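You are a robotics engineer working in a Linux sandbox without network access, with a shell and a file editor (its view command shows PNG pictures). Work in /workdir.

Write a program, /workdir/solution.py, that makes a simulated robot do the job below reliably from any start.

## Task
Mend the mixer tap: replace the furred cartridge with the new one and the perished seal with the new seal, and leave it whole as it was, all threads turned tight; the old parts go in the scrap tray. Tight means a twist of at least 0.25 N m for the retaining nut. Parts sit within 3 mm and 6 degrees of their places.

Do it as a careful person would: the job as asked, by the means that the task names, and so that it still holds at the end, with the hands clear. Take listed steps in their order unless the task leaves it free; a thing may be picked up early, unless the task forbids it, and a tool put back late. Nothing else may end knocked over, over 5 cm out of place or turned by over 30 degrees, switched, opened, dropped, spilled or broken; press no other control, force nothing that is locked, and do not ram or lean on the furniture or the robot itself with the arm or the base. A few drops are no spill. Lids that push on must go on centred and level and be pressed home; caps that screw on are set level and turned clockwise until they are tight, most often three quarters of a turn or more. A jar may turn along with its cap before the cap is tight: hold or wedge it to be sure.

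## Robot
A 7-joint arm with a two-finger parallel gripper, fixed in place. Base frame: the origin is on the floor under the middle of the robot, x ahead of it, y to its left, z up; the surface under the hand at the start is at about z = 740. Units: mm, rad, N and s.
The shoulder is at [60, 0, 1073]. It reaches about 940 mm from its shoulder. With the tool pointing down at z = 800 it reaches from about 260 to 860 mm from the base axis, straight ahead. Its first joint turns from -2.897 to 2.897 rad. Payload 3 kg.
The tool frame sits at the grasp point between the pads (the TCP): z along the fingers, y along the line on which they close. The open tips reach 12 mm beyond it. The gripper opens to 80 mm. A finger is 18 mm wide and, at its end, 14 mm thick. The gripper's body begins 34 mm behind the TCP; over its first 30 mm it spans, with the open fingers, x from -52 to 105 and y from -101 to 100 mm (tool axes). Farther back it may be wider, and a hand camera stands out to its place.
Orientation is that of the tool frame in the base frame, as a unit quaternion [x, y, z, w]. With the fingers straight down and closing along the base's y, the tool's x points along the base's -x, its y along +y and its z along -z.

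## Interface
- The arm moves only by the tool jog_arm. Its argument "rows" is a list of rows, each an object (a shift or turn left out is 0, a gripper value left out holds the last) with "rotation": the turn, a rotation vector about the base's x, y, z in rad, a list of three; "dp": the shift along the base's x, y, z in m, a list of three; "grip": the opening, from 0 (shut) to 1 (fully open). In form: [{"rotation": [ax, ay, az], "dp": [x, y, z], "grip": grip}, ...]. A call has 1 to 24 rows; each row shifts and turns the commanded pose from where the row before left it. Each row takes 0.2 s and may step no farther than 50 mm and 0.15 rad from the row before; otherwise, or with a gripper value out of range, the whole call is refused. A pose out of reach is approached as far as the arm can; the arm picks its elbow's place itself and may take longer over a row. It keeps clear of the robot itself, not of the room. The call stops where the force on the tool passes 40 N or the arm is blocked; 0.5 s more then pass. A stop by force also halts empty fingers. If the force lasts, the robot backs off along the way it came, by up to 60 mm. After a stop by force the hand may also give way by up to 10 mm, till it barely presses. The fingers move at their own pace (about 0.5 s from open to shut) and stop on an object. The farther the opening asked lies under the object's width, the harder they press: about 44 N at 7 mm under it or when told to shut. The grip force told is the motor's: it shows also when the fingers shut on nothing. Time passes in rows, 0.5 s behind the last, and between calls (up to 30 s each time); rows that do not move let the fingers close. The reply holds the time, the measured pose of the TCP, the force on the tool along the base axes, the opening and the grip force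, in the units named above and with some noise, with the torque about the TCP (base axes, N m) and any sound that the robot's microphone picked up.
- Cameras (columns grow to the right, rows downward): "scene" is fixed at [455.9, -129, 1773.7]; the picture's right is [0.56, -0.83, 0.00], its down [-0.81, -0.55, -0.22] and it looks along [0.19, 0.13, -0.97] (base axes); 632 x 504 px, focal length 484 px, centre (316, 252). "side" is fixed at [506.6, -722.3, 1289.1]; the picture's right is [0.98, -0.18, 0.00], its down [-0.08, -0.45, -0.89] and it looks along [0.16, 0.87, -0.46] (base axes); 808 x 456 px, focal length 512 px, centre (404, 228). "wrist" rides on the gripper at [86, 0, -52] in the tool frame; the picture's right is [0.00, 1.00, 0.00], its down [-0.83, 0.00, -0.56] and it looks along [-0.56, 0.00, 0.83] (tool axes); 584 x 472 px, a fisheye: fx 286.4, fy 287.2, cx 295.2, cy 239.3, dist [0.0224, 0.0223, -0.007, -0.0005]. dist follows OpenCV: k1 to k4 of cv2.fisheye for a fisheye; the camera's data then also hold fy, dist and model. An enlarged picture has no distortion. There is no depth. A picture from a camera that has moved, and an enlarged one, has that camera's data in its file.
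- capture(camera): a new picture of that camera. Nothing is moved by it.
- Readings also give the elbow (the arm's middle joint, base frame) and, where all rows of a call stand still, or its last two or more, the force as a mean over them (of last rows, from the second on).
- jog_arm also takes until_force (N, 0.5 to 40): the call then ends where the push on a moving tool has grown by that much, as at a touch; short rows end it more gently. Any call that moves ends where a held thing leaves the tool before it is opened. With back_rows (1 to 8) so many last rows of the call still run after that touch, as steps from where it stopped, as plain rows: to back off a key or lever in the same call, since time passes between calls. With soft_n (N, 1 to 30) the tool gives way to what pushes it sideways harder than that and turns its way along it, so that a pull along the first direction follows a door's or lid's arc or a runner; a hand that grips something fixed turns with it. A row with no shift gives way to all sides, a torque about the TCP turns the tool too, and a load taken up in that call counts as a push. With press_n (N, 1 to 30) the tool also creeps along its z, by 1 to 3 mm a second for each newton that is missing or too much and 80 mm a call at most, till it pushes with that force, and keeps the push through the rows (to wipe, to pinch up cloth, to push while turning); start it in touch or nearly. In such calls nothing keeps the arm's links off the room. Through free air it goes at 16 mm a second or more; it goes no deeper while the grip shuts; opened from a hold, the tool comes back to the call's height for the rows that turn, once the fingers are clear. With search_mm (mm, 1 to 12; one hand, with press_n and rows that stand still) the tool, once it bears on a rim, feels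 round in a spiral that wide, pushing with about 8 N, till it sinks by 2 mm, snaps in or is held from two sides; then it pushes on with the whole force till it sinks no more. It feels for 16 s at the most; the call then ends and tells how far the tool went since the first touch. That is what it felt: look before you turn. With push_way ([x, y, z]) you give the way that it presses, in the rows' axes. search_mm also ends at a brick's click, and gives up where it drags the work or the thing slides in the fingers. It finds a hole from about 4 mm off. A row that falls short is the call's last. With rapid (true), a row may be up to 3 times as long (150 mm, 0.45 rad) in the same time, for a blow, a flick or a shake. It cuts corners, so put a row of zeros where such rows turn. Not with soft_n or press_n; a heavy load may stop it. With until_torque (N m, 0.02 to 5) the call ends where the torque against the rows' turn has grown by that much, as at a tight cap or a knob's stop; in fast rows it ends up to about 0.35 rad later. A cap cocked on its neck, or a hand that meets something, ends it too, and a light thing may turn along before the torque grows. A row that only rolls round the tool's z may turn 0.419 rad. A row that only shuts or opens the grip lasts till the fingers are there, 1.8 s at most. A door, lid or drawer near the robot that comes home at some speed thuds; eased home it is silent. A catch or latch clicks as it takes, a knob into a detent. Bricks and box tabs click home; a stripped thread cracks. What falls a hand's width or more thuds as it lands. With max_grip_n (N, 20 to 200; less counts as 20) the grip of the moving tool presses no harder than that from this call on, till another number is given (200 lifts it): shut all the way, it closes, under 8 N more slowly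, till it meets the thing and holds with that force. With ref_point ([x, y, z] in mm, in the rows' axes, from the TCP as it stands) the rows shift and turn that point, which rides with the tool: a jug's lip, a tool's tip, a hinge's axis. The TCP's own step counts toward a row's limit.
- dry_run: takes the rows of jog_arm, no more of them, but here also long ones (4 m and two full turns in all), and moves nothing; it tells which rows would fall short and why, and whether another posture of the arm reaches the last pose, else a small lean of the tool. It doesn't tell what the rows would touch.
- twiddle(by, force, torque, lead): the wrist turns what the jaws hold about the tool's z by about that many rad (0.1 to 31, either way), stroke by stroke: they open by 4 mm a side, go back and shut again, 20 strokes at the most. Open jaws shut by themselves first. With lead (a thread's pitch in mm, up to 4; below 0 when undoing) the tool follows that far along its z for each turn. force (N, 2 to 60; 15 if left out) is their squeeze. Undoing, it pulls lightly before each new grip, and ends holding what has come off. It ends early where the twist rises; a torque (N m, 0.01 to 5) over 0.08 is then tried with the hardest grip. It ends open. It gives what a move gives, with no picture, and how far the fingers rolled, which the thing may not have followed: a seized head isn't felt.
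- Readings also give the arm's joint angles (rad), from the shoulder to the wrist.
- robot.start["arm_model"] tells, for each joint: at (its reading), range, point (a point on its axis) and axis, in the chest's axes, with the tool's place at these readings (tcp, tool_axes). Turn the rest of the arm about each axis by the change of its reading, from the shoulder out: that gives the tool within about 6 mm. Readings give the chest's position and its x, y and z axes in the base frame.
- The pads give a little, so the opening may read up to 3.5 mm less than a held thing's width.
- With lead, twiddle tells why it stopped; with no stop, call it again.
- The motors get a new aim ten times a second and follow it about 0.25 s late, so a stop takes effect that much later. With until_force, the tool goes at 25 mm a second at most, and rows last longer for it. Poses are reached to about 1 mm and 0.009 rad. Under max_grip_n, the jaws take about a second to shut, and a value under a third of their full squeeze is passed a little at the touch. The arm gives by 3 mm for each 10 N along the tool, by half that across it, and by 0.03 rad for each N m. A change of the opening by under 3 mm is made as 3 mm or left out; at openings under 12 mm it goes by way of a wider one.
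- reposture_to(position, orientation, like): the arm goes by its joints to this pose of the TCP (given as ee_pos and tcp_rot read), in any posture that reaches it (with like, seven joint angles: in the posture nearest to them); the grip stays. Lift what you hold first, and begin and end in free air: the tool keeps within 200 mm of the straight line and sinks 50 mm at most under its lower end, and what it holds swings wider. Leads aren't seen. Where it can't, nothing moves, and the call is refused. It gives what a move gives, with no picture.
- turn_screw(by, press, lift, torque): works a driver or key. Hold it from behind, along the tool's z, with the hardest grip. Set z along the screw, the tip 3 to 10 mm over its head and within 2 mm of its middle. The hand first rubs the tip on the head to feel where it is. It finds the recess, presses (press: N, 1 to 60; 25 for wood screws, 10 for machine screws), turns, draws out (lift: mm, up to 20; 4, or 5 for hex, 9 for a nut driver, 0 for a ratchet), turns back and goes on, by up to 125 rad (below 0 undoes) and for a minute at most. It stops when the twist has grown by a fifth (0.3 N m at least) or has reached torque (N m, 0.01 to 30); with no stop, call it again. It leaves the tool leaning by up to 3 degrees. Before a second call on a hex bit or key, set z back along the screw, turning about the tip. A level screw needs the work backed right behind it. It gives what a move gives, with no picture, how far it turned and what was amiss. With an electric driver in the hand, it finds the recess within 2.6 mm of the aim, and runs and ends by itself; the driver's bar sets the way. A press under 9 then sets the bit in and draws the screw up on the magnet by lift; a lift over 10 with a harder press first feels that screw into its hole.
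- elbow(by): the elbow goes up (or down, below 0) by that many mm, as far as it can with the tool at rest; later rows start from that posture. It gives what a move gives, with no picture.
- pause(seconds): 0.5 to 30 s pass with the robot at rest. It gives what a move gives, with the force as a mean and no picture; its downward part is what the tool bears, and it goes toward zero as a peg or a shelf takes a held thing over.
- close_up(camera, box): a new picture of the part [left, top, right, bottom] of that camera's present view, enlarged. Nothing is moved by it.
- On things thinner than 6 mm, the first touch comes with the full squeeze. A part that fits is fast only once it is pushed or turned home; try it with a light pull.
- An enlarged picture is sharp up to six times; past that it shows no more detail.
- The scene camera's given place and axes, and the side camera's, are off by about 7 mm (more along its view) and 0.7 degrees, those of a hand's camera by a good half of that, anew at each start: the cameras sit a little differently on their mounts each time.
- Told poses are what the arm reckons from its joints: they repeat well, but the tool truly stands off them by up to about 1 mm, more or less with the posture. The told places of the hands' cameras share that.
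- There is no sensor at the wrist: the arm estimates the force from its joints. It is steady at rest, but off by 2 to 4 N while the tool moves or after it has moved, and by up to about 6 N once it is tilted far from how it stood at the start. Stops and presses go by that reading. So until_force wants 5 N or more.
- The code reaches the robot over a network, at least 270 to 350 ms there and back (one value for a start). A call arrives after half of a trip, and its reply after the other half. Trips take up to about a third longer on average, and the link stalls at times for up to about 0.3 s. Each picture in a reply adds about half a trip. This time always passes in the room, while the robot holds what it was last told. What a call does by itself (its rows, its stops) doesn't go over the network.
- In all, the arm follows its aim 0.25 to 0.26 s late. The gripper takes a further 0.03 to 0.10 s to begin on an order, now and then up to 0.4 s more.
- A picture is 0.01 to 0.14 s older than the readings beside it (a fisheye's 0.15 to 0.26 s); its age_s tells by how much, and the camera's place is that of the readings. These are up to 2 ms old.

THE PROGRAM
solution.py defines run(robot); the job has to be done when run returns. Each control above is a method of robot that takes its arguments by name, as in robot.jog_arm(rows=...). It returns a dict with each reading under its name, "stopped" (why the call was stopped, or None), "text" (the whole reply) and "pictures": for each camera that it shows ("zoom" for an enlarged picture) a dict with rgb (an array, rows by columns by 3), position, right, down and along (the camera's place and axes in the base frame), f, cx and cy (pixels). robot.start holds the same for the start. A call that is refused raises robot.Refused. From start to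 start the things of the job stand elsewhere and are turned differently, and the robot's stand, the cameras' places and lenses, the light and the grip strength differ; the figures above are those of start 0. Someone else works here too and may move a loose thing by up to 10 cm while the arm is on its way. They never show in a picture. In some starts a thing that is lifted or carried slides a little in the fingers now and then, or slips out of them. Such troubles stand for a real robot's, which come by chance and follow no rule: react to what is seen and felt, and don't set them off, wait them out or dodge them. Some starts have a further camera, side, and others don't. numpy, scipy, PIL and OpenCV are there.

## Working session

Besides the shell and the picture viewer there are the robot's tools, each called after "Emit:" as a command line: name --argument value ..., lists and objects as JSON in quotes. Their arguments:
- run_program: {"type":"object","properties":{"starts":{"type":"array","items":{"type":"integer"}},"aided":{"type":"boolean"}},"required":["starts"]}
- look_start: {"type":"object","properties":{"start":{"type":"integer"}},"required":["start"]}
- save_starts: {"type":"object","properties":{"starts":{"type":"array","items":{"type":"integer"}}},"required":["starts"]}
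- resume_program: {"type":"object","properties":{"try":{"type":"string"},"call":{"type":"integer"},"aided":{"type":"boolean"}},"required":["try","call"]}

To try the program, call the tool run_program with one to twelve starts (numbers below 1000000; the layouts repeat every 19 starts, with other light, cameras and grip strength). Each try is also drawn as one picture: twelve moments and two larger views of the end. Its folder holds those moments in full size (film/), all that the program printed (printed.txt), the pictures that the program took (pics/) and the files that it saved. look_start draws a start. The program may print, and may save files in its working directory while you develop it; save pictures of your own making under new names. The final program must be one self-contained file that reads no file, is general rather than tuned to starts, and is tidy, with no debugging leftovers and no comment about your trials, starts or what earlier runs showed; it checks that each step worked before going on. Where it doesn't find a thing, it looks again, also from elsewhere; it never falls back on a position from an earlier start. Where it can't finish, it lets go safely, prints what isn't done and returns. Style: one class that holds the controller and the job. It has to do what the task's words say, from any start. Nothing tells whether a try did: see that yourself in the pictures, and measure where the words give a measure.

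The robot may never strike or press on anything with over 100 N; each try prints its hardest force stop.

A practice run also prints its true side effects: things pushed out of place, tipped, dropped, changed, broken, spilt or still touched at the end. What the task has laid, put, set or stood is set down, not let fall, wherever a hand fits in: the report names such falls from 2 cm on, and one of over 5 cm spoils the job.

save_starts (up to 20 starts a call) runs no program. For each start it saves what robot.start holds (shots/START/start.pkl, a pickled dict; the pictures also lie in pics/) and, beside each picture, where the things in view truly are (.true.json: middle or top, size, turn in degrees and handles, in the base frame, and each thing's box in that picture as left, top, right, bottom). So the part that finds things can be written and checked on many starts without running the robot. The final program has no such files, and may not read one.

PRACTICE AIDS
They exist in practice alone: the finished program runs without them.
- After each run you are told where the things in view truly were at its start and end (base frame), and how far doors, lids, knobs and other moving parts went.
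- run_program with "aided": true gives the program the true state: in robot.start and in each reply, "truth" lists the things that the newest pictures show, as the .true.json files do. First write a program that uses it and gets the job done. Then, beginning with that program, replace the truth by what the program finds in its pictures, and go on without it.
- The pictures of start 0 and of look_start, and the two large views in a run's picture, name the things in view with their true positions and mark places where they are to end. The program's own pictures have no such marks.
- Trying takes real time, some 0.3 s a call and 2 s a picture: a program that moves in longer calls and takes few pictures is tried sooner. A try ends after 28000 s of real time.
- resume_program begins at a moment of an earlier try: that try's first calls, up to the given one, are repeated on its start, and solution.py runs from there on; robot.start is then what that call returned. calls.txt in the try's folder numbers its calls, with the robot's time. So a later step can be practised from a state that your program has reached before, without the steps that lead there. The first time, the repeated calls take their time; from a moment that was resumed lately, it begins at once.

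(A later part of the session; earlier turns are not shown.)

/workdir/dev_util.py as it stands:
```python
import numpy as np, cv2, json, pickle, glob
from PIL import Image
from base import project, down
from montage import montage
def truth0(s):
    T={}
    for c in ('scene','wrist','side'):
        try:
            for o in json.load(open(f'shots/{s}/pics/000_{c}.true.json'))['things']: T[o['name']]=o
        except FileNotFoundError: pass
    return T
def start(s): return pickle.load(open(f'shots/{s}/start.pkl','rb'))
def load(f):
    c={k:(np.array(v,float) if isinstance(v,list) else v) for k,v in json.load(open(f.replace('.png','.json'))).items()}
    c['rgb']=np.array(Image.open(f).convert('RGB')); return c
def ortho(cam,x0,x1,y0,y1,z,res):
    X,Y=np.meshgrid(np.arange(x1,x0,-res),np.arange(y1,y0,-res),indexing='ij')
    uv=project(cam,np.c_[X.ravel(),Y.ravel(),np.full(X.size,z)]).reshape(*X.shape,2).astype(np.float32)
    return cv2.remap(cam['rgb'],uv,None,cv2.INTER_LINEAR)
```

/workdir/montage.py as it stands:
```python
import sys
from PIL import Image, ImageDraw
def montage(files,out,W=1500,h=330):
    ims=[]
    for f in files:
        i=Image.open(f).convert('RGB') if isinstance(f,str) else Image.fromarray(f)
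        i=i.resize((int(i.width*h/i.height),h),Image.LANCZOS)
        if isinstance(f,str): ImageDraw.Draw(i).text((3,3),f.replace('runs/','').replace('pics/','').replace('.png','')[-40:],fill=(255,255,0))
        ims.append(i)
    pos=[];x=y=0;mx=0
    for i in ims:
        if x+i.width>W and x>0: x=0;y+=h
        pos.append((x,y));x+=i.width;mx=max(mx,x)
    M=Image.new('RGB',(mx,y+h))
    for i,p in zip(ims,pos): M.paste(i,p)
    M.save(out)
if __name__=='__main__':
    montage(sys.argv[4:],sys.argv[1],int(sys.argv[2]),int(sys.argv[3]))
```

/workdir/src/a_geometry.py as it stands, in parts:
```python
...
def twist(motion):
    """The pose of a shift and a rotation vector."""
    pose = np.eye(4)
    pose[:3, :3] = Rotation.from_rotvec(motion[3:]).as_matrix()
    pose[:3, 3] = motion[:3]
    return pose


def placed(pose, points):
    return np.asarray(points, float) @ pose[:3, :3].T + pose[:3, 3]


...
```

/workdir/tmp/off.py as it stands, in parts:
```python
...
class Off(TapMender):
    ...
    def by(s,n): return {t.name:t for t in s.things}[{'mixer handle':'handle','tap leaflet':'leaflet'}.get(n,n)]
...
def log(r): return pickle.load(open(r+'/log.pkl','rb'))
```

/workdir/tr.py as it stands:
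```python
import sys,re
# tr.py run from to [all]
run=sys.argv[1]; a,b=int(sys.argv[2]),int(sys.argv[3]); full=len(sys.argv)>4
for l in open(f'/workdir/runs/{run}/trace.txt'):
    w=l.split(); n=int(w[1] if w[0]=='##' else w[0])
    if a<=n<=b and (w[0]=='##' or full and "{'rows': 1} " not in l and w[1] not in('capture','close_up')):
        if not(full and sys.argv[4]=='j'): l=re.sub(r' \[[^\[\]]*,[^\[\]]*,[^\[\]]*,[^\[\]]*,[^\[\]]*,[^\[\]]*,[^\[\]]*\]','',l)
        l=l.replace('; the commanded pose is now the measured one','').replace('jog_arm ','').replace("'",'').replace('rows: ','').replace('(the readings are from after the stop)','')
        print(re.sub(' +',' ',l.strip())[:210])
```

```bash
cd /workdir; echo 7; python3 tr.py 022_start7 25 35; python3 tr.py 022_start7 140 200; echo 8; python3 tr.py 022_start8 190 235 a; echo 12; python3 tr.py 022_start12 138 165 a;  python3 tr.py 022_start12 178 196 j
```

```text
7
## 25 15 cal [-1.5 3.9 0.6 -0. -0. 0. 5.5 4.5 -0.1 0. ] 31 0.19
## 28 23 survey leaflet [897.7 42.2 872.8] tilt 61 ERR [-21.3 -2.8 -0.2] 0 [0.57, 0.57, 0.53, 0.52]
## 28 23 survey scrap tray [638.5 274.7 753.7] tilt 0 ERR [ 0.5 -3.3 -0.3] 0 [0.69]
## 28 24 survey spares block [ 555.9 -195.1 753.3] tilt 0 ERR [ 0.9 -0.1 0.3] 0 [0.78]
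## 28 25 survey new cartridge [ 771.2 -177.6 750. ] tilt 96 ERR [ 26.2 -17.6 -26. ] 0 [0.55, 0.55]
## 31 25 confirm handle [658.8 39.9 902.1] tilt 0 ERR [-0.2 -0.1 0.1] 0 0.86
## 31 25 take handle [658.8 39.9 902.1] tilt 0 [687.8 39.9 908.7] [0. 5.] 59
## 140 47 confirm new cartridge [ 765.2 -175.7 750. ] tilt 96 ERR [ 20.2 -15.7 -26. ] 0 0.17
## 143 47 confirm new cartridge [ 768.2 -190.3 750. ] tilt 96 ERR [ 23.2 -30.3 -26. ] 0 0.08
## 149 51 examine new cartridge [ 708.3 -160. 752. ] tilt 91 ERR [ 1.3 0. -1. ] 90 0.83
## 152 55 examine new cartridge [ 729.8 -153.9 760.8] tilt 128 ERR [22.8 6.1 7.8] 90 0.53
## 152 55 examined new cartridge [ 707.7 -160. 753. ] tilt 90 ERR [0.7 0. 0. ] 90 0.82
## 153 59 take new cartridge [ 707.7 -160. 753. ] tilt 90 [ 693.3 -160.3 754.6] [ 1. -12.] 36.5
## 159 60 set down new cartridge [ 708.1 -159.7 785.1] tilt 90 [387.6 298.1 790.1] [-30. 78.]
## 163 61 hold new cartridge [383.5 299.6 806.1] tilt 9 ERR [-1.5 0.6 6.1] 1 0.19 [ 8.4 -0.5 6.6]
## 163 61 hold new cartridge [385.8 298.8 800. ] tilt 1 ERR [ 0.8 -0.2 -0. ] 1 0.02 [ 0.4 -0.1 0.5]
## 169 61 confirm new cartridge [384.8 299.2 776.4] tilt 0 ERR [-1.2 0.2 0.4] 0 0.88
## 169 62 take new cartridge [384.8 299.2 776.4] tilt 0 [384.5 299.3 790.8] [ 0. -0.] 36.5
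## 179 63 hold new cartridge [691.3 39.2 921.8] tilt 3 ERR [ 4.3 0.2 -3.2] 1 0.7 [-2.9 0. 2.9]
## 179 63 hold new cartridge [686.5 39.6 924.7] tilt 0 ERR [-0.5 0.6 -0.3] 1 0.64 [ 0.1 -0. 0. ]
## 181 63 fit new cartridge [687.5 40.2 870.3] tilt 0 0.38
## 182 63 press new cartridge [688.1 40.9 869.9] tilt 0 -0.02
## 187 63 confirm new cartridge [686.7 40. 870.9] tilt 0 ERR [-1.3 -0. 0.9] 0 0.84
## 190 63 confirm new seal [ 543.9 -220.2 765.3] tilt 0 ERR [ 0.9 -0.2 0.3] 0 0.95
## 190 65 take new seal [ 543.9 -220.2 765.3] tilt 0 [ 543.8 -220.2 775.4] [ 0. -0.] 47.5
## 200 66 hold new seal [686. 38.2 930. ] tilt 1 ERR [-1. 0.2 1. ] 3 0.79 [ 1.2 -0.7 -2.5]
## 200 66 hold new seal [687.8 38.8 927.7] tilt 1 ERR [ 0.8 0.8 -1.3] 3 0.53 [-0.7 -0.1 -0.2]
8
190 {24} 481.6 [648.1, 40.5, 919.6] [0.1, -0.8, 1.2] 38.5
191 {7} 483.8 [685.3, 40.2, 929.5] [1.0, -2.2, -1.2] 38.5
## 193 50 hold retaining nut [687.4 40.7 923.2] tilt 0 ERR [-0.6 0.7 1.2] 1 0.87 [-0.1 0.7 0.3]
## 193 50 hold retaining nut [687.2 40.4 923.5] tilt 0 ERR [-0.8 0.4 1.5] 1 0.86 [0.2 0.4 0.1]
195 {22, until_force: 6} 491.0 [685.2, 39.9, 881.2] [1.5, -2.2, -1.6] 38.5 stopped in row 18: the force on the tool changed by as much as was asked; the commanded pose now lies on the rows line, as far along as
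## 195 50 fit retaining nut [687.2 40.3 875.5] tilt 0 3.57
196 {3} 492.6 [685.2, 39.9, 881.2] [1.6, -2.3, -1.5] 50.4
197 {4} 494.1 [685.4, 40.2, 932.0] [1.0, 0.0, -0.5] 50.4
198 {5} 496.0 [687.0, 40.9, 931.3] [0.6, -1.6, -1.3] 50.4
199 {10, until_force: 6} 498.7 [687.2, 40.9, 882.3] [1.8, -2.4, -1.5] 50.4
200 twiddle {by: 25, force: 30, lead: 1.5, torque: 0.5} 561.8 [688.1, 40.2, 879.4] [2.6, -1.4, -0.5] 58.4
## 200 50 twiddle [ 1.2 -0.6 -2.6] 17.98
201 twiddle {by: 25, force: 30, lead: 1.5, torque: 0.5} 577.1 [687.9, 39.7, 879.8] [-0.4, -1.5, 1.1] 38.1 the force on the tool passed its limit at 40 N
## 201 50 SETBACK RuntimeError: the arm did not get through: the force on the tool passed its limit at 40 N
202 {3} 578.5 [687.9, 39.7, 879.7] [-0.7, -1.6, 1.2] 38.1
203 {6} 579.9 [687.9, 39.5, 885.1] [2.4, -0.2, 0.3] 38.8 stopped in row 4: the force on the tool passed its limit at 40 N
204 {20} 581.3 [686.7, 39.2, 910.1] [0.8, -2.0, -1.4] 37.8 stopped in row 3: the held thing left the tool
## 206 50 confirm retaining nut [687.5 40.5 870.9] tilt 0 ERR [-0.5 0.5 0.9] 0 0.75
## 206 56 take retaining nut [687.5 40.5 870.9] tilt 0 [687.3 40.5 877.3] [0. 0.] 58.5
207 {3} 589.9 [686.8, 39.2, 910.0] [0.4, -2.2, -1.5] 58.8
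208 {20} 594.8 [686.6, 40.7, 927.3] [1.6, -2.3, -1.6] 58.8
209 {11, until_force: 7} 597.8 [687.1, 41.1, 878.1] [1.5, -2.3, -0.8] 58.8
210 {3} 599.4 [687.0, 39.9, 878.1] [1.8, -4.9, -1.5] 38.1
211 twiddle {by: -25, force: 40, lead: -1.5} 670.8 [688.4, 40.1, 882.0] [2.0, -3.9, -0.6] 58.4
212 twiddle {by: -25, force: 40, lead: -1.5} 701.5 [687.9, 40.6, 888.8] [2.1, -0.7, -1.3] 37.4 it has come off its thread and is still held
213 {3} 702.9 [687.9, 40.6, 888.6] [2.2, -0.7, -1.4] 37.4
214 {5} 704.7 [688.2, 40.2, 900.3] [0.8, -1.2, -2.6] 37.4
215 {3} 706.1 [687.7, 40.4, 932.9] [0.4, -1.5, -1.8] 37.4
216 {24} 712.1 [688.4, 39.9, 929.4] [1.4, -0.9, -0.3] 37.4
217 {10} 715.0 [688.3, 40.4, 929.1] [1.6, -1.8, -1.9] 37.4
## 219 57 hold retaining nut [687.5 41.4 920.6] tilt 0 ERR [-0.5 0.4 0.6] 1 0.88 [1.2 0.8 1.1]
## 219 57 hold retaining nut [688.1 40.6 921.6] tilt 0 ERR [ 0.1 -0.4 1.6] 1 0.39 [ 0.6 -0. 0.2]
221 {22, until_force: 6} 722.1 [689.0, 39.2, 886.6] [0.2, -1.6, 0.6] 37.4 stopped in row 17: the force on the tool changed by as much as was asked; the commanded pose now lies on the rows line, as far along as 
## 221 57 fit retaining nut [688.3 40. 878.2] tilt 0 7.9
222 {4, press_n: 10, search_mm: 4, push_way: [0, 0, -1]} 726.7 [688.3, 39.9, 883.6] [-1.5, 0.9, 1.2] 37.4 stopped in row 4: it sank and bears again, or is held from two sides
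## 222 57 search retaining nut [687.6 40.7 875.2] tilt 0 4.91 stopped in row 4: it sank and bears again, or is held from two sides
223 {6, until_force: 6} 728.0 [688.3, 39.9, 883.5] [-1.5, 0.7, 1.7] 37.4 stopped in row 3: the force on the tool changed by as much as was asked; the commanded pose now lies on the rows line, as far along as th
224 {3} 729.6 [688.3, 39.8, 883.6] [-1.3, 0.6, 1.0] 49.3
225 {4} 731.2 [688.3, 40.4, 934.1] [2.8, -2.2, -1.8] 49.3
226 {5} 733.0 [687.1, 40.8, 932.2] [4.1, -1.0, -1.1] 49.3
227 {10, until_force: 6} 735.8 [687.2, 40.4, 881.3] [0.7, -1.0, -0.3] 49.3
228 twiddle {by: 25, force: 30, lead: 1.5, torque: 0.5} 799.6 [688.1, 40.1, 877.7] [0.8, -1.3, 0.3] 57.4
## 228 57 twiddle [ 1.2 -0.7 -4.3] 17.98
229 twiddle {by: 25, force: 30, lead: 1.5, torque: 0.5} 821.8 [688.3, 39.9, 877.6] [1.4, 0.0, 0.0] 57.4 the twist at the wrist rose to the torque asked for
## 229 57 twiddle the twist at the wrist rose to the torque asked for [ 1.4 -0.9 -4.4] 1.12
230 {4} 823.4 [687.8, 39.8, 927.1] [1.9, -1.9, 0.3] 57.4
231 {8} 826.0 [687.7, 40.6, 935.7] [2.5, -0.7, -1.8] 57.4
## 233 57 confirm retaining nut [687.3 40.8 870.9] tilt 1 ERR [-0.7 0.8 0.9] 0 0.76
234 {17} 832.0 [526.4, -99.8, 820.7] [1.3, -0.8, 0.2] 57.4
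12
138 {11, until_force: 7} 387.2 [773.0, 13.1, 791.6] [-1.0, 1.5, 0.3] 36.8
139 {3} 388.9 [773.0, 13.0, 791.9] [-1.0, 1.6, 0.4] 15.5
140 {5} 390.8 [772.6, 12.9, 803.8] [-1.4, 2.4, -0.2] 15.5
141 {2} 392.1 [772.2, 12.9, 824.2] [-1.2, 1.8, -0.1] 15.5
142 {23} 398.0 [789.2, 140.7, 947.1] [-0.2, 1.6, 0.3] 15.5
## 144 45 hold new cartridge [798.9 141.4 925.4] tilt 3 ERR [10.9 -0.6 -5.6] 4 0.52 [-8. 0.4 6.9]
## 144 45 hold new cartridge [789.1 141. 932.3] tilt 0 ERR [ 1.1 -1. 1.3] 4 0.46 [-0. 0.4 0. ]
145 {3} 401.5 [778.3, 139.9, 933.1] [-0.1, 1.0, 0.3] 15.5
146 {18, until_force: 6} 403.8 [779.0, 139.7, 920.1] [-0.2, 1.5, 0.9] 15.5 stopped in row 7: the force on the tool changed by as much as was asked; the commanded pose now lies on the rows line, as far along as 
## 146 45 fit new cartridge [789.7 140.2 898.9] tilt 0 29.2
147 {4, press_n: 10, search_mm: 4, push_way: [0, 0, -1]} 421.3 [778.7, 139.6, 918.6] [-2.4, -1.9, 8.4] 15.8
## 147 45 search new cartridge [789.5 139.9 897.5] tilt 1 27.75 None
148 {14, until_force: 6} 422.9 [778.8, 140.1, 918.4] [-1.5, 1.5, 1.0] 16.0 stopped in row 3: the force on the tool changed by as much as was asked; the commanded pose now lies on the rows line, as far along as 
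149 {3} 424.4 [777.6, 141.0, 935.2] [-1.4, 1.0, -0.3] 16.0
## 151 46 hold new cartridge [787.7 142.3 909.8] tilt 23 ERR [ 11.7 1.3 -11.2] 4 0.6 [14.8 0.5 0.2]
## 151 46 hold new cartridge [788. 141.6 913.7] tilt 0 ERR [12. 0.6 -7.3] 4 0.5 [0.4 0. 0.1]
152 {4} 428.2 [769.1, 140.3, 929.5] [-0.6, 0.8, 0.3] 16.0
153 {18, until_force: 6} 430.6 [769.3, 140.0, 917.4] [-1.9, 1.3, 0.5] 15.8 stopped in row 7: the force on the tool changed by as much as was asked; the commanded pose now lies on the rows line, as far along as 
## 153 46 fit new cartridge [788.5 141.3 898.3] tilt 0 28.62
154 {4, press_n: 10, search_mm: 4, push_way: [0, 0, -1]} 447.2 [761.5, 138.1, 903.0] [-2.2, 0.1, 1.0] 15.8 stopped in row 4: it sank and bears again, or is held from two sides
## 154 46 search new cartridge [781.3 139. 884.6] tilt 2 14.89 stopped in row 4: it sank and bears again, or is held from two sides
155 {9, until_force: 6} 448.7 [761.4, 138.0, 902.9] [-2.1, 1.0, 0.8] 15.8 stopped in row 3: the force on the tool changed by as much as was asked; the commanded pose now lies on the rows line, as far along as t
156 {5} 450.5 [761.3, 138.5, 931.7] [-0.7, 1.6, 0.2] 15.8
## 158 46 hold new cartridge [793. 139.6 909.7] tilt 1 ERR [ 24. 0.6 -10.3] 43 0.48 [-8.5 0.1 8.6]
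## 158 46 hold new cartridge [781.2 139.4 913.2] tilt 2 ERR [12.2 0.4 -6.8] 43 0.49 [-0. 0. 0.]
159 {2} 454.1 [769.8, 139.9, 929.0] [-1.3, 2.0, 0.1] 15.8
160 {18, until_force: 6} 456.9 [769.8, 139.2, 910.1] [-2.4, 1.6, 1.2] 15.8 stopped in row 10: the force on the tool changed by as much as was asked; the commanded pose now lies on the rows line, as far along as
## 160 46 fit new cartridge [788.9 140.4 891. ] tilt 0 21.24
161 {4, press_n: 10, search_mm: 4, push_way: [0, 0, -1]} 467.9 [761.3, 136.3, 903.2] [-0.5, 1.4, 0.7] 16.0 stopped in row 4: it sank and bears again, or is held from two sides
## 161 46 search new cartridge [781. 137.8 884.8] tilt 2 15.05 stopped in row 4: it sank and bears again, or is held from two sides
162 {10, until_force: 6} 469.5 [761.4, 136.4, 903.1] [-1.3, 0.6, 1.9] 15.8 stopped in row 3: the force on the tool changed by as much as was asked; the commanded pose now lies on the rows line, as far along as 
163 {5} 471.3 [761.7, 135.9, 931.6] [-2.0, 0.9, -0.9] 15.8
## 163 46 SETBACK RuntimeError: the new cartridge did not go home
164 {5} 473.2 [761.8, 136.1, 944.0] [-1.5, 1.7, -0.4] 15.8
165 {2} 474.5 [761.7, 136.0, 963.6] [-1.6, 1.0, -0.3] 15.8
## 165 46 set down new cartridge [781.4 137.4 945.1] tilt 2 [ 473.3 -130.4 794.9] [ 28. -26.]
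## 178 55 examine new cartridge [ 426.8 -154.1 753.1] tilt 91 ERR [0.8 0.9 0.1] 90 0.86
## 178 55 examined new cartridge [ 426.5 -153.9 753.3] tilt 90 ERR [0.5 1.1 0.3] 90 0.85
179 dry_run {3}
180 dry_run {7}
## 180 58 take new cartridge [ 426.5 -153.9 753.3] tilt 90 [ 412.7 -162.4 756. ] [ 32. -31.] 36.5
181 {3} 516.6 [426.7, -154.6, 820.3] [-0.2, 1.5, 0.0] 36.0 [-0.618, 0.145, 0.195, 2.724, -0.099, 0.276, 0.721]
182 {17} 521.2 [390.2, -175.4, 798.5] [-1.2, 1.2, 0.7] 36.0 [-0.92, 0.508, -0.068, 2.567, -1.641, -0.571, 0.133]
183 {11, until_force: 7} 524.3 [412.6, -162.4, 756.2] [0.1, 0.4, 0.5] 36.0 [-1.154, 0.649, 0.215, 2.581, -1.347, -0.417, -0.201]
184 {3} 526.0 [412.6, -162.6, 755.3] [-0.6, 1.1, 0.4] 15.8 [-1.15, 0.651, 0.211, 2.583, -1.339, -0.419, -0.208]
185 {5} 528.0 [412.4, -162.9, 768.3] [-0.5, 0.9, -0.3] 15.8 [-1.185, 0.614, 0.241, 2.576, -1.442, -0.4, -0.103]
186 {2} 529.3 [412.3, -162.8, 787.4] [-0.4, 1.2, -0.3] 15.8 [-1.194, 0.562, 0.251, 2.557, -1.606, -0.403, 0.084]
## 186 58 set down new cartridge [ 426.3 -154.2 785.9] tilt 90 [ 490.5 -117.7 792.1] [60. 60.]
187 {21} 532.1 [441.2, -145.0, 811.3] [-1.9, 0.5, -0.3] 15.8 [-0.042, 0.56, -0.377, 2.077, -2.864, -0.574, 1.803]
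## 187 58 SETBACK RuntimeError: the arm did not get through: out of reach
188 {5} 534.0 [439.5, -144.8, 819.1] [-1.3, 0.8, -0.1] 15.8 [-0.026, 0.534, -0.391, 2.096, -2.869, -0.571, 1.806]
189 {24, until_force: 6} 538.1 [439.7, -145.3, 779.2] [-0.8, 1.3, 0.2] 15.8 [0.112, 0.668, -0.593, 2.112, -2.522, -0.545, 1.48] stopped in row 16: the force on the tool changed by as much as was asked; the comm
190 {3} 539.8 [439.6, -145.2, 779.3] [-0.8, 1.3, 0.6] 27.9 [0.112, 0.668, -0.593, 2.114, -2.522, -0.545, 1.48]
191 {4} 541.6 [439.4, -142.3, 827.9] [-1.3, 1.0, -0.1] 27.9 [0.012, 0.508, -0.429, 2.117, -2.85, -0.569, 1.792]
192 {3} 543.3 [439.4, -142.1, 827.8] [-1.2, 1.0, -0.1] 27.9 [0.012, 0.508, -0.429, 2.117, -2.85, -0.569, 1.792]
193 {10} 545.0 [439.4, -142.2, 827.8] [-1.1, 1.1, -0.1] 27.9 [0.012, 0.508, -0.429, 2.117, -2.85, -0.569, 1.792]
## 193 58 SETBACK RuntimeError: the arm did not get through: out of reach
194 {3} 546.5 [439.4, -142.2, 827.8] [-1.3, 1.1, -0.1] 27.9 [0.012, 0.508, -0.429, 2.117, -2.85, -0.569, 1.792]
195 {10} 548.6 [442.2, -139.9, 826.2] [-1.1, 0.3, 0.5] 27.9 [-0.021, 0.51, -0.405, 2.11, -2.822, -0.574, 2.065]
## 195 59 SETBACK RuntimeError: the arm did not get through: out of reach
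196 {3} 550.1 [442.1, -140.0, 826.2] [-1.0, 0.2, 0.5] 27.9 [-0.021, 0.51, -0.405, 2.11, -2.822, -0.574, 2.063]
```

```bash
cd /workdir; for p in "new seal" "new cartridge"; do for r in runs/02[12]*; do grep -E "^## [0-9]+ [0-9]+ (hold|fit|search|press) $p" $r/trace.txt | sed -E "s/^## ([0-9]+) [0-9]+ /\1 /; s/$p \[[^]]*\]//; s/stopped.*//; s/ +/ /g; s/tilt /t/" | head -9| tr '\n' '|' | sed -E "s/\|[0-9]+ /|/g; s/^/${r#runs/} /; s/_start/_/"; echo; done; done | cut -c1-300
```

```text
021_0 174 hold t1 ERR [ 1.5 0.6 -1.1] 4 0.76 [-2.3 0. -1.1]|hold t1 ERR [-1. 0.5 -2.2] 4 0.43 [0.2 0. 0.1]|fit t0 10.21 |search t1 -1.18 |press t1 -1.36 |
021_14 166 hold t1 ERR [ 1.8 -2.1 -1.3] 2 0.79 [-2.4 -0.3 -0.7]|hold t0 ERR [ 0.3 -0.1 -2. ] 2 0.43 [0.1 0.1 0. ]|fit t0 9.91 |search t0 -0.98 |press t0 -1.27 |
021_2 168 hold t1 ERR [ 2.9 -0.3 -2.7] 3 0.79 [-2.1 0.6 -0.8]|hold t0 ERR [ 0.8 -1. -3.5] 3 0.45 [ 0. -0.1 0. ]|fit t0 10.2 |search t0 -1.12 |press t0 -1.2 |
021_5 172 hold t1 ERR [-1.5 0.9 1. ] 2 0.82 [ 0.5 -0.4 -2.4]|hold t0 ERR [-0.9 1.4 -1.4] 2 0.38 [-0. 0.1 0. ]|fit t0 1.45 |press t0 0.85 |
022_1 187 hold t0 ERR [-1.4 0.4 0. ] 2 0.83 [-0.1 0.6 -1.9]|hold t0 ERR [-1.4 -0.4 -1.9] 2 0.44 [-0.1 -0.2 -0. ]|fit t0 0.7 |press t0 0.3 |
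022_10 172 hold t1 ERR [ 2. 0.4 -0.2] 3 0.8 [-1. 0.5 -1.1]|hold t1 ERR [ 1.2 -0.1 -1.3] 3 0.47 [-0.1 0. -0. ]|fit t0 -0.86 |press t0 -1.36 |
022_11 168 hold t3 ERR [ 4.5 -0.7 -2.3] 1 0.81 [-4.5 -0.3 0.9]|hold t0 ERR [-0.1 -0.2 -1.5] 1 0.41 [0.3 0.2 0.1]|fit t0 8.05 |search t0 1.66 |press t0 -1.73 |hold t4 ERR [ 0.5 -0.5 -0.2] 2 0.88 [-1. -0.4 0.5]|hold t0 ERR [-0.1 -0.3 0.5] 2 0.85 [-0.1 -0.2 -0.1]|fit t0 0.7 |press t0 -1.59 |

022_13 171 hold t0 ERR [-1.7 0.6 1.6] 2 0.86 [ 0.4 0. -1.3]|hold t0 ERR [-0.7 0.6 0.5] 2 0.8 [-0.6 -0. -0.2]|fit t1 -0.55 |press t0 -0.45 |
022_15 170 hold t0 ERR [-0.5 1.1 0.7] 1 0.82 [-0.4 0.8 -1.2]|hold t1 ERR [-0.4 0.3 -0.4] 1 0.49 [-0.4 -0. -0.1]|fit t1 -0.65 |press t0 -1.13 |
022_3 168 hold t1 ERR [0.1 0.5 2.4] 0 0.88 [ 1.7 0.2 -1. ]|hold t0 ERR [1.6 0.4 1.4] 0 0.88 [0.2 0.1 0. ]|fit t0 -0.59 |press t0 -1.99 |
022_4 171 hold t2 ERR [ 4.8 -0. -1.5] 5 0.76 [-3. 0.4 1.2]|hold t1 ERR [ 2.4 -0.3 -0.2] 5 0.7 [-0.5 0.2 -0.1]|fit t0 5.97 |press t0 3.29 |
022_6 193 hold t2 ERR [ 5.6 -0.3 0.3] 2 0.76 [-5. -0.4 0.6]|hold t0 ERR [0.6 0.2 0.9] 2 0.4 [0.1 0.1 0. ]|fit t0 9.08 |search t1 1.71 |press t1 -3.46 |
022_7 200 hold t1 ERR [-1. 0.2 1. ] 3 0.79 [ 1.2 -0.7 -2.5]|hold t1 ERR [ 0.8 0.8 -1.3] 3 0.53 [-0.7 -0.1 -0.2]|fit t1 11.6 |search t1 0.78 |press t1 0.58 |
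022_8 170 hold t1 ERR [ 1.7 0.4 -0.3] 2 0.78 [-2.1 0.6 -1. ]|hold t0 ERR [-0.5 -0.4 -1.3] 2 0.46 [ 0.2 -0.1 0. ]|fit t0 8.21 |search t2 -1.65 None|press t1 -1.46 |
022_9 165 hold t0 ERR [-1.3 0.5 1.4] 2 0.84 [ 0.4 0.1 -2.2]|hold t0 ERR [-0.7 0.3 -0.8] 2 0.36 [-0.2 -0.1 -0. ]|fit t0 0.07 |press t0 -0.23 |
021_0 153 hold t3 ERR [ 3.1 0.3 -1.9] 1 0.69 [-2.1 0.5 1.4]|hold t1 ERR [-0.4 0.2 -0.3] 1 0.66 [-0. 0.2 -0.1]|fit t0 4.1 |press t0 4.0 |
021_14 145 hold t5 ERR [ 1.1 -2.9 -0.9] 1 0.74 [-0.1 -0.5 1.1]|hold t0 ERR [-1.2 -0.4 0.3] 1 0.71 [-0.1 -0.5 0. ]|fit t0 0.44 |press t1 0.25 |
021_2 147 hold t2 ERR [-0.3 -0.2 -0.3] 1 0.72 [-1.1 0.2 -1.2]|hold t0 ERR [ 0.2 -0.6 -1.4] 1 0.62 [-0.1 0.2 -0.1]|fit t0 1.49 |press t0 1.09 |
021_5 149 hold t1 ERR [-1.8 0.6 0.2] 2 0.77 [ 1.9 -1.3 -1.4]|hold t0 ERR [ 0.1 0.9 -0.7] 2 0.66 [ 0.2 -0.7 0. ]|fit t1 32.87 |search t1 0.94 |press t1 0.83 |
022_1 167 hold t6 ERR [ 1.5 0.4 -3.2] 1 0.72 [0.5 1.1 3.7]|hold t0 ERR [-1.9 -0.4 0.7] 1 0.52 [0.1 0.4 0. ]|fit t0 4.28 |press t1 -1.94 |
022_10 149 hold t4 ERR [-11.5 -0.2 -11.8] 3 0.38 [15.4 -0.2 11.6]|hold t0 ERR [ 1.3 -0.2 0. ] 3 0.4 [-0.1 0.2 -0.1]|fit t0 33.13 |search t1 -0.17 |press t1 -0.46 |
022_11 148 hold t7 ERR [ 5.1 -0.3 -3.6] 1 0.71 [-1.1 -0.4 4.6]|hold t0 ERR [-1. -0.1 1.3] 1 0.74 [ 0.3 -0.3 0. ]|fit t0 0.73 |press t0 0.43 |
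022_12 144 hold t3 ERR [10.9 -0.6 -5.6] 4 0.52 [-8. 0.4 6.9]|hold t0 ERR [ 1.1 -1. 1.3] 4 0.46 [-0. 0.4 0. ]|fit t0 29.2 |search t1 27.75 None|hold t23 ERR [ 11.7 1.3 -11.2] 4 0.6 [14.8 0.5 0.2]|hold t0 ERR [12. 0.6 -7.3] 4 0.5 [0.4 0. 0.1]|fit t0 28.62 |search t2 14.89 |hold t1 ERR [ 24. 0.6 -10.3]
022_13 150 hold t0 ERR [-0.3 0.7 -0.1] 1 0.73 [-0.3 0.3 -0.1]|hold t0 ERR [-0.4 0.6 -0.1] 1 0.72 [-0.1 0.1 -0. ]|fit t0 0.06 |press t1 0.07 |
022_15 149 hold t6 ERR [ 0.4 1. -1.2] 3 0.76 [3.9 0.9 0.1]|hold t0 ERR [ 0.4 0.6 -0.8] 3 0.64 [0.4 0.6 0. ]|fit t0 -0.8 |press t1 -1.27 |
022_3 148 hold t1 ERR [ 2.3 0.4 -0.3] 1 0.75 [0.5 0.5 1.1]|hold t0 ERR [2.6 0.3 0.8] 1 0.66 [0.4 0.3 0.1]|fit t0 -0.21 |press t1 -0.52 |
022_4 150 hold t2 ERR [ 3.1 1.3 -1.1] 1 0.77 [1.8 0.7 2.3]|hold t0 ERR [2.9 1.1 1.1] 1 0.67 [0.5 0.5 0.1]|fit t0 -1.25 |press t1 -1.74 |
022_6 170 hold t9 ERR [ 7.4 -0.9 -3.2] 1 0.65 [0.5 0.2 2.7]|hold t0 ERR [ 2.2 -0.6 -0. ] 1 0.56 [ 0.1 0. -0. ]|fit t1 17.39 |search t4 -3.87 |press t3 -4.33 |
022_7 163 hold t9 ERR [-1.5 0.6 6.1] 1 0.19 [ 8.4 -0.5 6.6]|hold t1 ERR [ 0.8 -0.2 -0. ] 1 0.02 [ 0.4 -0.1 0.5]|hold t3 ERR [ 4.3 0.2 -3.2] 1 0.7 [-2.9 0. 2.9]|hold t0 ERR [-0.5 0.6 -0.3] 1 0.64 [ 0.1 -0. 0. ]|fit t0 0.38 |press t0 -0.02 |
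022_8 149 hold t4 ERR [ 1.4 1.1 -1.5] 2 0.78 [1.9 0.9 3.1]|hold t1 ERR [0.8 0.8 1.7] 2 0.56 [0.3 0.6 0. ]|fit t0 -1.2 |press t0 -1.9 |
022_9 144 hold t5 ERR [-0.5 0.6 0.5] 4 0.77 [ 4.2 -0.1 -0.5]|hold t0 ERR [0.2 0.6 0.2] 4 0.69 [ 0.4 -0.1 -0. ]|fit t0 -0.33 |press t0 -0.72 |
```

```bash
cd /workdir; python3 montage.py tmp/m1.png 1600 400 runs/022_start12/o01[45]*hold.jpg $(for r in 11 1 3 4; do n=$(grep -E "hold new seal" runs/022_start$r/trace.txt | head -1 | cut -d' ' -f2); echo runs/022_start$r/o0${n}_hold.jpg; done) runs/022_start11/o0191*
```

```text
(no output)
```

View /workdir/tmp/m1.png

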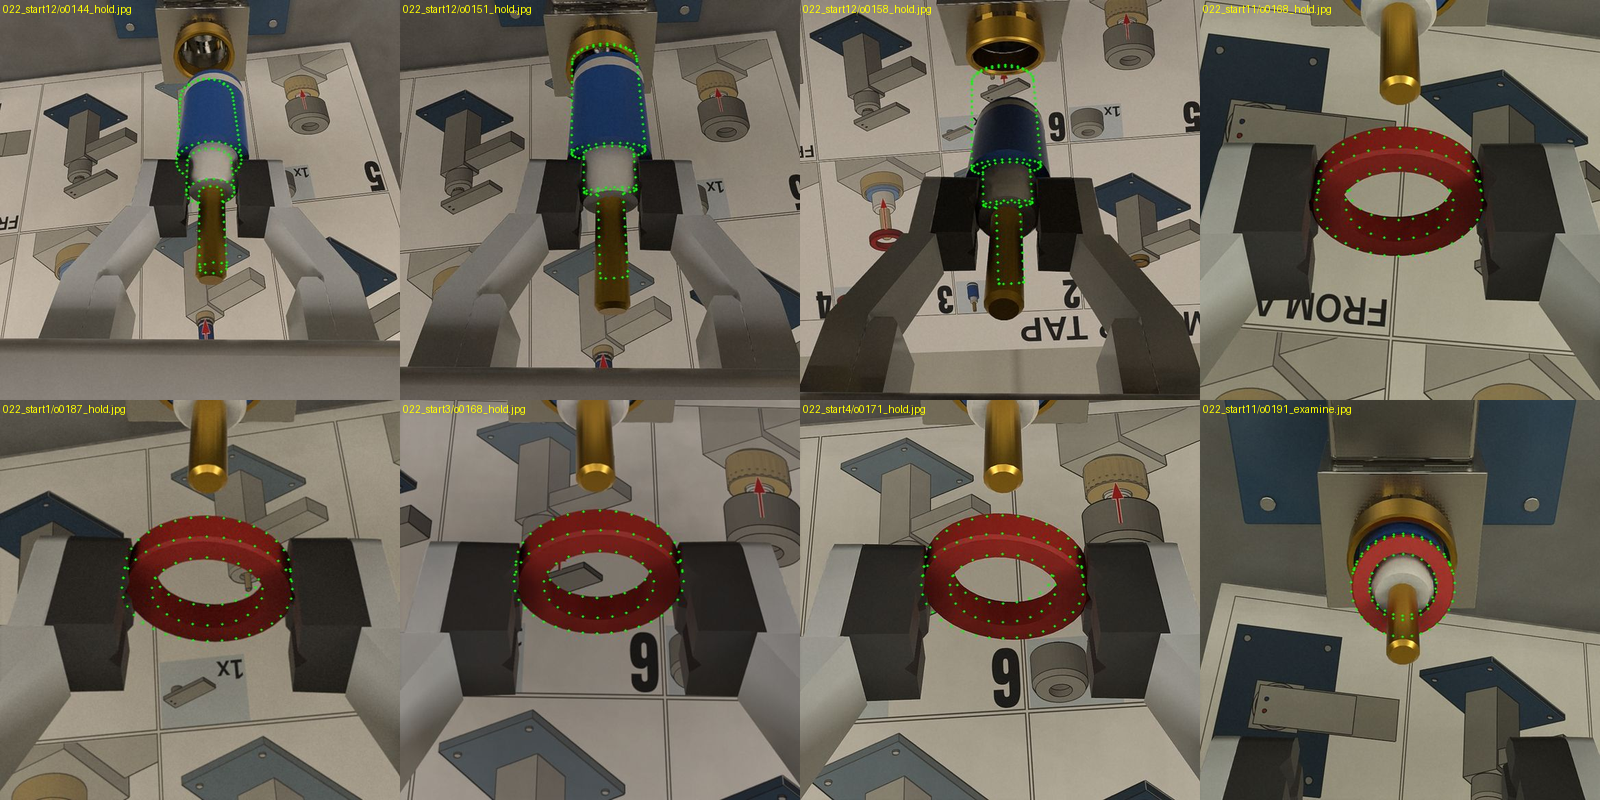

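```bash
cd /workdir; cat > tmp/h1.py <<'E'
from off import *
N={'handle':'mixer handle'}
D=[]
for r in sorted(glob.glob('runs/019*')+glob.glob('runs/02*')):
    try: L=log(r)
    except: continue
    for l in L:
        if l['held'] and l['pic'].get('model')!='fisheye':
            it=m.by(l['held']); t=l['truth'].get(N.get(it.name,it.name))
            if not t: continue
            tool=twist(np.r_[l['p'],Rotation.from_quat(l['q']).as_rotvec()])
            e=placed(inv(tool),t['centre'])-placed(l['hold'],it.middle)
            l['run']=r; l['t']=t; l['e']=e; D.append(l)
            tilt=np.degrees(np.arccos((tool@l['hold'])[2,2]))
            if norm(e)>3.3 or abs(t['tilt']-tilt)>3.5: print(r[5:],l['n'],it.name,e,round(tilt),t['tilt'],l['w'])
print(len(D),D[0]['t'])
pickle.dump(D,open('tmp/holds.pkl','wb'))
E
python3 tmp/h1.py
```

```text
019_start14 142 new cartridge [-1.2 -0.1  3.2] 0 1 15.4
019_start2 215 new cartridge [ 1.1  1.1 -3.2] 0 1 15.6
019_start2 256 new cartridge [ 1.3  1.3 -3.4] 0 1 16.0
019_start5 134 new cartridge [ 0.3 -3.7  0.8] 0 5 6.8
019_start5 145 new cartridge [ 0.  -1.9 -0.6] 1 6 7.0
021_start0 174 new seal [-0.9 -0.5 -2.2] 0 4 25.9
021_start2 168 new seal [ 0.8  0.9 -3.5] 0 3 26.0
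022_start12 58 trim dome [1.6 0.3 3.9] 0 2 45.6
022_start12 144 new cartridge [1.1 1.2 1.4] 0 4 15.5
022_start12 151 new cartridge [12.  -0.2 -7.9] 0 4 16.0
022_start12 158 new cartridge [  7.6  -0.1 -11.7] 2 43 15.8
022_start4 150 new cartridge [ 3.3 -0.6  1.2] 0 1 15.8
022_start4 171 new seal [ 1.9  0.4 -0.3] 0 5 26.2
022_start7 269 handle [-0.  -1.  12.8] 0 1 38.1
022_start9 144 new cartridge [ 0.3 -0.7  0.2] 0 4 15.5
191 {'name': 'new cartridge', 'centre': [738.0, 39.0, 914.0], 'size': [25.0, 25.0, 72.0], 'yaw': 82.0, 'tilt': 1, 'foot_top_z': [877.0, 950.0]}
```

```bash
cd /workdir; python3 tr.py 022_start7 258 280 a; for r in 022_start1 022_start15; do n=$(grep -m1 'left the tool' runs/$r/trace.txt | cut -d' ' -f1); python3 tr.py $r $((n-4)) $((n+12)) a; done; python3 tr.py 022_start4 160 185 a
```

```text
## 259 78 confirm handle [486.4 138.7 746.7] tilt 14 ERR [-0.6 -0.3 -0.3] 13 0.89
## 259 78 take handle [486.4 138.7 746.7] tilt 14 [512.9 138.8 760.2] [ 0. -9.] 59
260 {3} 742.4 [486.0, 137.7, 812.0] [0.9, -1.2, 0.8] 58.4
261 {6} 744.5 [504.5, 138.9, 809.6] [-1.6, -0.9, 0.1] 58.4
262 {11, until_force: 7} 747.6 [512.3, 138.0, 759.9] [-0.8, -1.2, 0.6] 58.4
263 {3} 749.2 [512.4, 137.9, 759.7] [-1.0, -1.0, 0.3] 38.6
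264 {5} 751.1 [512.5, 138.1, 772.1] [0.0, 0.2, -0.4] 39.5
265 {2} 752.3 [512.8, 138.1, 792.3] [-0.9, -1.2, -2.5] 38.1
266 {24} 758.4 [659.1, 55.1, 929.0] [-0.1, 1.0, -2.8] 38.1
267 {7} 760.6 [687.5, 39.1, 946.0] [0.0, -1.4, -2.0] 38.1
## 269 79 hold handle [659.2 38.2 926.4] tilt 2 ERR [ 1.2 0.2 -0.6] 1 0.74 [-1. -0.8 14.3]
## 269 79 hold handle [659.1 39.1 939.8] tilt 0 ERR [ 1.1 1.1 12.8] 1 0.28 [-0. 0. -0.1]
271 {12, until_force: 6} 766.3 [687.4, 40.9, 923.5] [1.1, -1.2, 1.0] 38.1 stopped in row 10: the force on the tool changed by as much as was asked; the commanded pose now lies on the rows line, as far along as 
## 271 79 fit handle [659.7 39.8 903.1] tilt 1 0.32
272 {21, until_force: 24} 769.9 [687.7, 41.2, 920.1] [1.2, -0.7, -0.3] 38.1 snap stopped in row 13: the force on the tool changed by as much as was asked; the commanded pose now lies on the rows line, as far al
## 272 79 press handle [660.2 40.1 899.4] tilt 0 -3.07 snap
273 {3} 771.4 [686.6, 40.4, 919.9] [0.9, -1.8, -0.6] 50.1
274 {4} 773.0 [688.7, 40.7, 969.1] [-0.4, 0.4, -0.9] 50.1
275 {5} 774.9 [657.9, 38.9, 967.3] [1.3, -1.5, 0.2] 50.1
## 277 80 confirm handle [659.1 39.9 902. ] tilt 0 ERR [ 0.1 -0.1 0. ] 0 0.87
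278 {10} 779.7 [497.5, 30.0, 1084.7] [0.6, -1.5, -1.4] 50.1
## 278 80 END 779.7
79 {5} 251.2 [687.6, 39.9, 897.0] [0.4, -0.8, -0.1] 38.4
80 {3} 252.6 [687.6, 40.5, 931.8] [1.4, 1.1, -1.0] 38.4
## 80 37 set down retaining nut [688. 40.9 925. ] tilt 1 [647. 200.5 755.6] [-0. -0.]
81 {24} 258.7 [666.9, 128.2, 903.1] [-0.1, 1.2, 0.4] 38.4
82 {24} 264.3 [654.6, 177.5, 780.7] [0.5, 0.7, -0.7] 38.4
83 {7} 265.6 [650.6, 194.6, 780.7] [-0.4, 0.7, -0.7] 0.0 stopped in row 4: the held thing left the tool
## 83 37 SETBACK RuntimeError: the retaining nut slipped out of the fingers
84 {3} 267.2 [650.6, 194.5, 780.5] [-1.1, 0.7, 0.1] 12.0
85 {17} 271.8 [525.9, 157.1, 1084.4] [0.5, 0.6, 0.4] 12.0
88 {16} 278.0 [656.3, 184.3, 819.9] [0.5, 0.2, 1.2] 12.0
## 90 40 examine retaining nut [654.4 185.5 749.8] tilt 1 ERR [-1.6 0.5 -0.2] 0 0.92
91 {13} 285.1 [656.4, 184.3, 819.8] [1.6, 1.0, 1.4] 12.0
## 93 43 examine retaining nut [654.8 185.4 749.9] tilt 1 ERR [-1.2 0.4 -0.1] 0 0.9
## 93 43 examined retaining nut [654.5 185.5 749.9] tilt 1 ERR [-1.5 0.5 -0.1] 0 0.9
## 93 43 take retaining nut [654.5 185.5 749.9] tilt 1 [654.4 185.4 756.3] [-0. 1.] 58.5
94 {3} 290.7 [656.5, 184.3, 819.9] [1.6, 0.9, 1.4] 57.8
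95 {13} 294.2 [655.7, 185.0, 806.1] [1.3, 1.3, 1.8] 57.8
252 {10, until_force: 7} 716.8 [605.0, 2.5, 757.8] [0.5, -0.9, 0.9] 58.2
253 {3} 718.6 [604.9, 2.5, 757.9] [0.4, -0.8, 0.9] 38.7
254 {5} 720.4 [604.4, 2.5, 769.7] [0.5, -0.6, -1.2] 38.7
255 {2} 721.8 [604.8, 2.3, 790.1] [0.0, -1.4, -1.4] 38.7
256 {24} 725.3 [663.8, 64.5, 868.0] [-0.5, -1.0, -0.3] 0.0 stopped in row 13: the held thing left the tool
## 256 68 SETBACK RuntimeError: the handle slipped out of the fingers
257 {3} 727.0 [663.8, 64.6, 867.9] [-0.1, -0.7, -0.1] 12.2
258 {13} 730.7 [534.1, 51.8, 1085.3] [0.2, 0.5, -0.6] 12.2
261 {22} 739.8 [703.5, 74.8, 817.2] [1.3, -1.6, 0.6] 12.2
## 263 77 examine handle [698. 93.5 759.2] tilt 180 ERR [-1. 1.5 0.2] 180 0.75
264 {20} 752.9 [703.5, 94.4, 914.9] [1.2, -0.2, -1.4] 12.2
## 266 83 examine handle [700.4 93.7 755.2] tilt 179 ERR [ 1.4 1.7 -3.8] 180 0.87
## 266 83 examined handle [698.1 93.7 759.1] tilt 180 ERR [-0.9 1.7 0.1] 180 0.8
## 266 84 SETBACK RuntimeError: the hand cant get at the handle
267 {3} 763.2 [703.6, 94.4, 914.9] [1.3, -0.4, -1.0] 12.2
268 {22} 769.0 [694.5, 75.6, 821.0] [1.1, -0.9, 0.1] 12.2
## 161 41 confirm new seal [ 649.9 -325. 766.3] tilt 0 ERR [0.9 1. 1.3] 0 0.96
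## 161 42 take new seal [ 649.9 -325. 766.3] tilt 0 [ 649.8 -325. 776.4] [ 0. -0.] 47.5
162 {3} 428.2 [649.0, -326.1, 831.0] [-1.1, 0.4, 0.2] 47.9
163 {5} 430.1 [648.1, -325.4, 826.0] [-0.7, -0.1, 0.1] 47.9
164 {11, until_force: 7} 433.2 [648.6, -325.9, 776.3] [0.4, -0.3, 0.4] 47.9
165 {3} 434.9 [648.5, -325.8, 776.3] [0.5, -0.5, 0.5] 26.2
166 {5} 436.8 [648.4, -325.6, 788.9] [0.0, -1.0, -0.3] 26.2
167 {2} 438.1 [648.4, -325.7, 808.4] [-0.5, -1.1, -1.1] 26.2
168 {24} 444.2 [680.9, -60.8, 938.9] [-1.1, -0.6, -0.5] 26.2
169 {5} 446.1 [687.6, -10.5, 938.9] [0.8, -1.8, 0.5] 26.2
## 171 43 hold new seal [691.8 -10. 927.5] tilt 2 ERR [ 4.8 -0. -1.5] 5 0.76 [-3. 0.4 1.2]
## 171 43 hold new seal [689.4 -10.3 928.8] tilt 1 ERR [ 2.4 -0.3 -0.2] 5 0.7 [-0.5 0.2 -0.1]
172 {2} 449.6 [684.5, -11.1, 926.8] [0.0, -1.7, 0.4] 26.2
173 {19, until_force: 6} 453.7 [685.1, -11.5, 890.9] [0.9, -2.0, 0.9] 26.0 stopped in row 16: the force on the tool changed by as much as was asked; the commanded pose now lies on the rows line, as far along as
## 173 43 fit new seal [688.9 -11.2 879.5] tilt 0 5.97
174 {21, until_force: 24} 457.4 [686.8, -11.0, 888.2] [-0.2, -1.6, 5.3] 26.0 stopped in row 13: the force on the tool changed by as much as was asked; the commanded pose now lies on the rows line, as far along 
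## 174 43 press new seal [690.7 -10.7 876.9] tilt 0 3.29
175 {3} 459.1 [685.5, -11.4, 887.0] [0.6, -0.4, 0.0] 38.0
176 {4} 460.8 [687.0, -10.5, 937.0] [-0.4, -0.8, -0.5] 38.0
177 {5} 462.8 [688.5, -10.2, 937.5] [0.4, -1.4, -0.6] 38.0
## 179 43 confirm new seal [691.7 -10.1 873.2] tilt 0 ERR [ 4.7 0.9 -6.8] 35 0.62
180 {14} 468.8 [486.8, -10.8, 814.7] [0.2, -0.2, 0.3] 38.0
## 182 44 confirm retaining nut [489.1 -10.2 750.9] tilt 1 ERR [1.1 0.8 0.9] 0 0.96
## 182 46 take retaining nut [489.1 -10.2 750.9] tilt 1 [489. -10.2 757.3] [0. 1.] 58.5
183 {3} 474.9 [486.7, -10.7, 814.6] [0.2, 0.0, 0.2] 59.1
184 {5} 476.9 [487.5, -10.0, 806.1] [1.1, -1.9, 0.3] 59.1
185 {10, until_force: 7} 479.8 [486.8, -10.0, 756.0] [-0.4, -0.4, 0.5] 59.1
```

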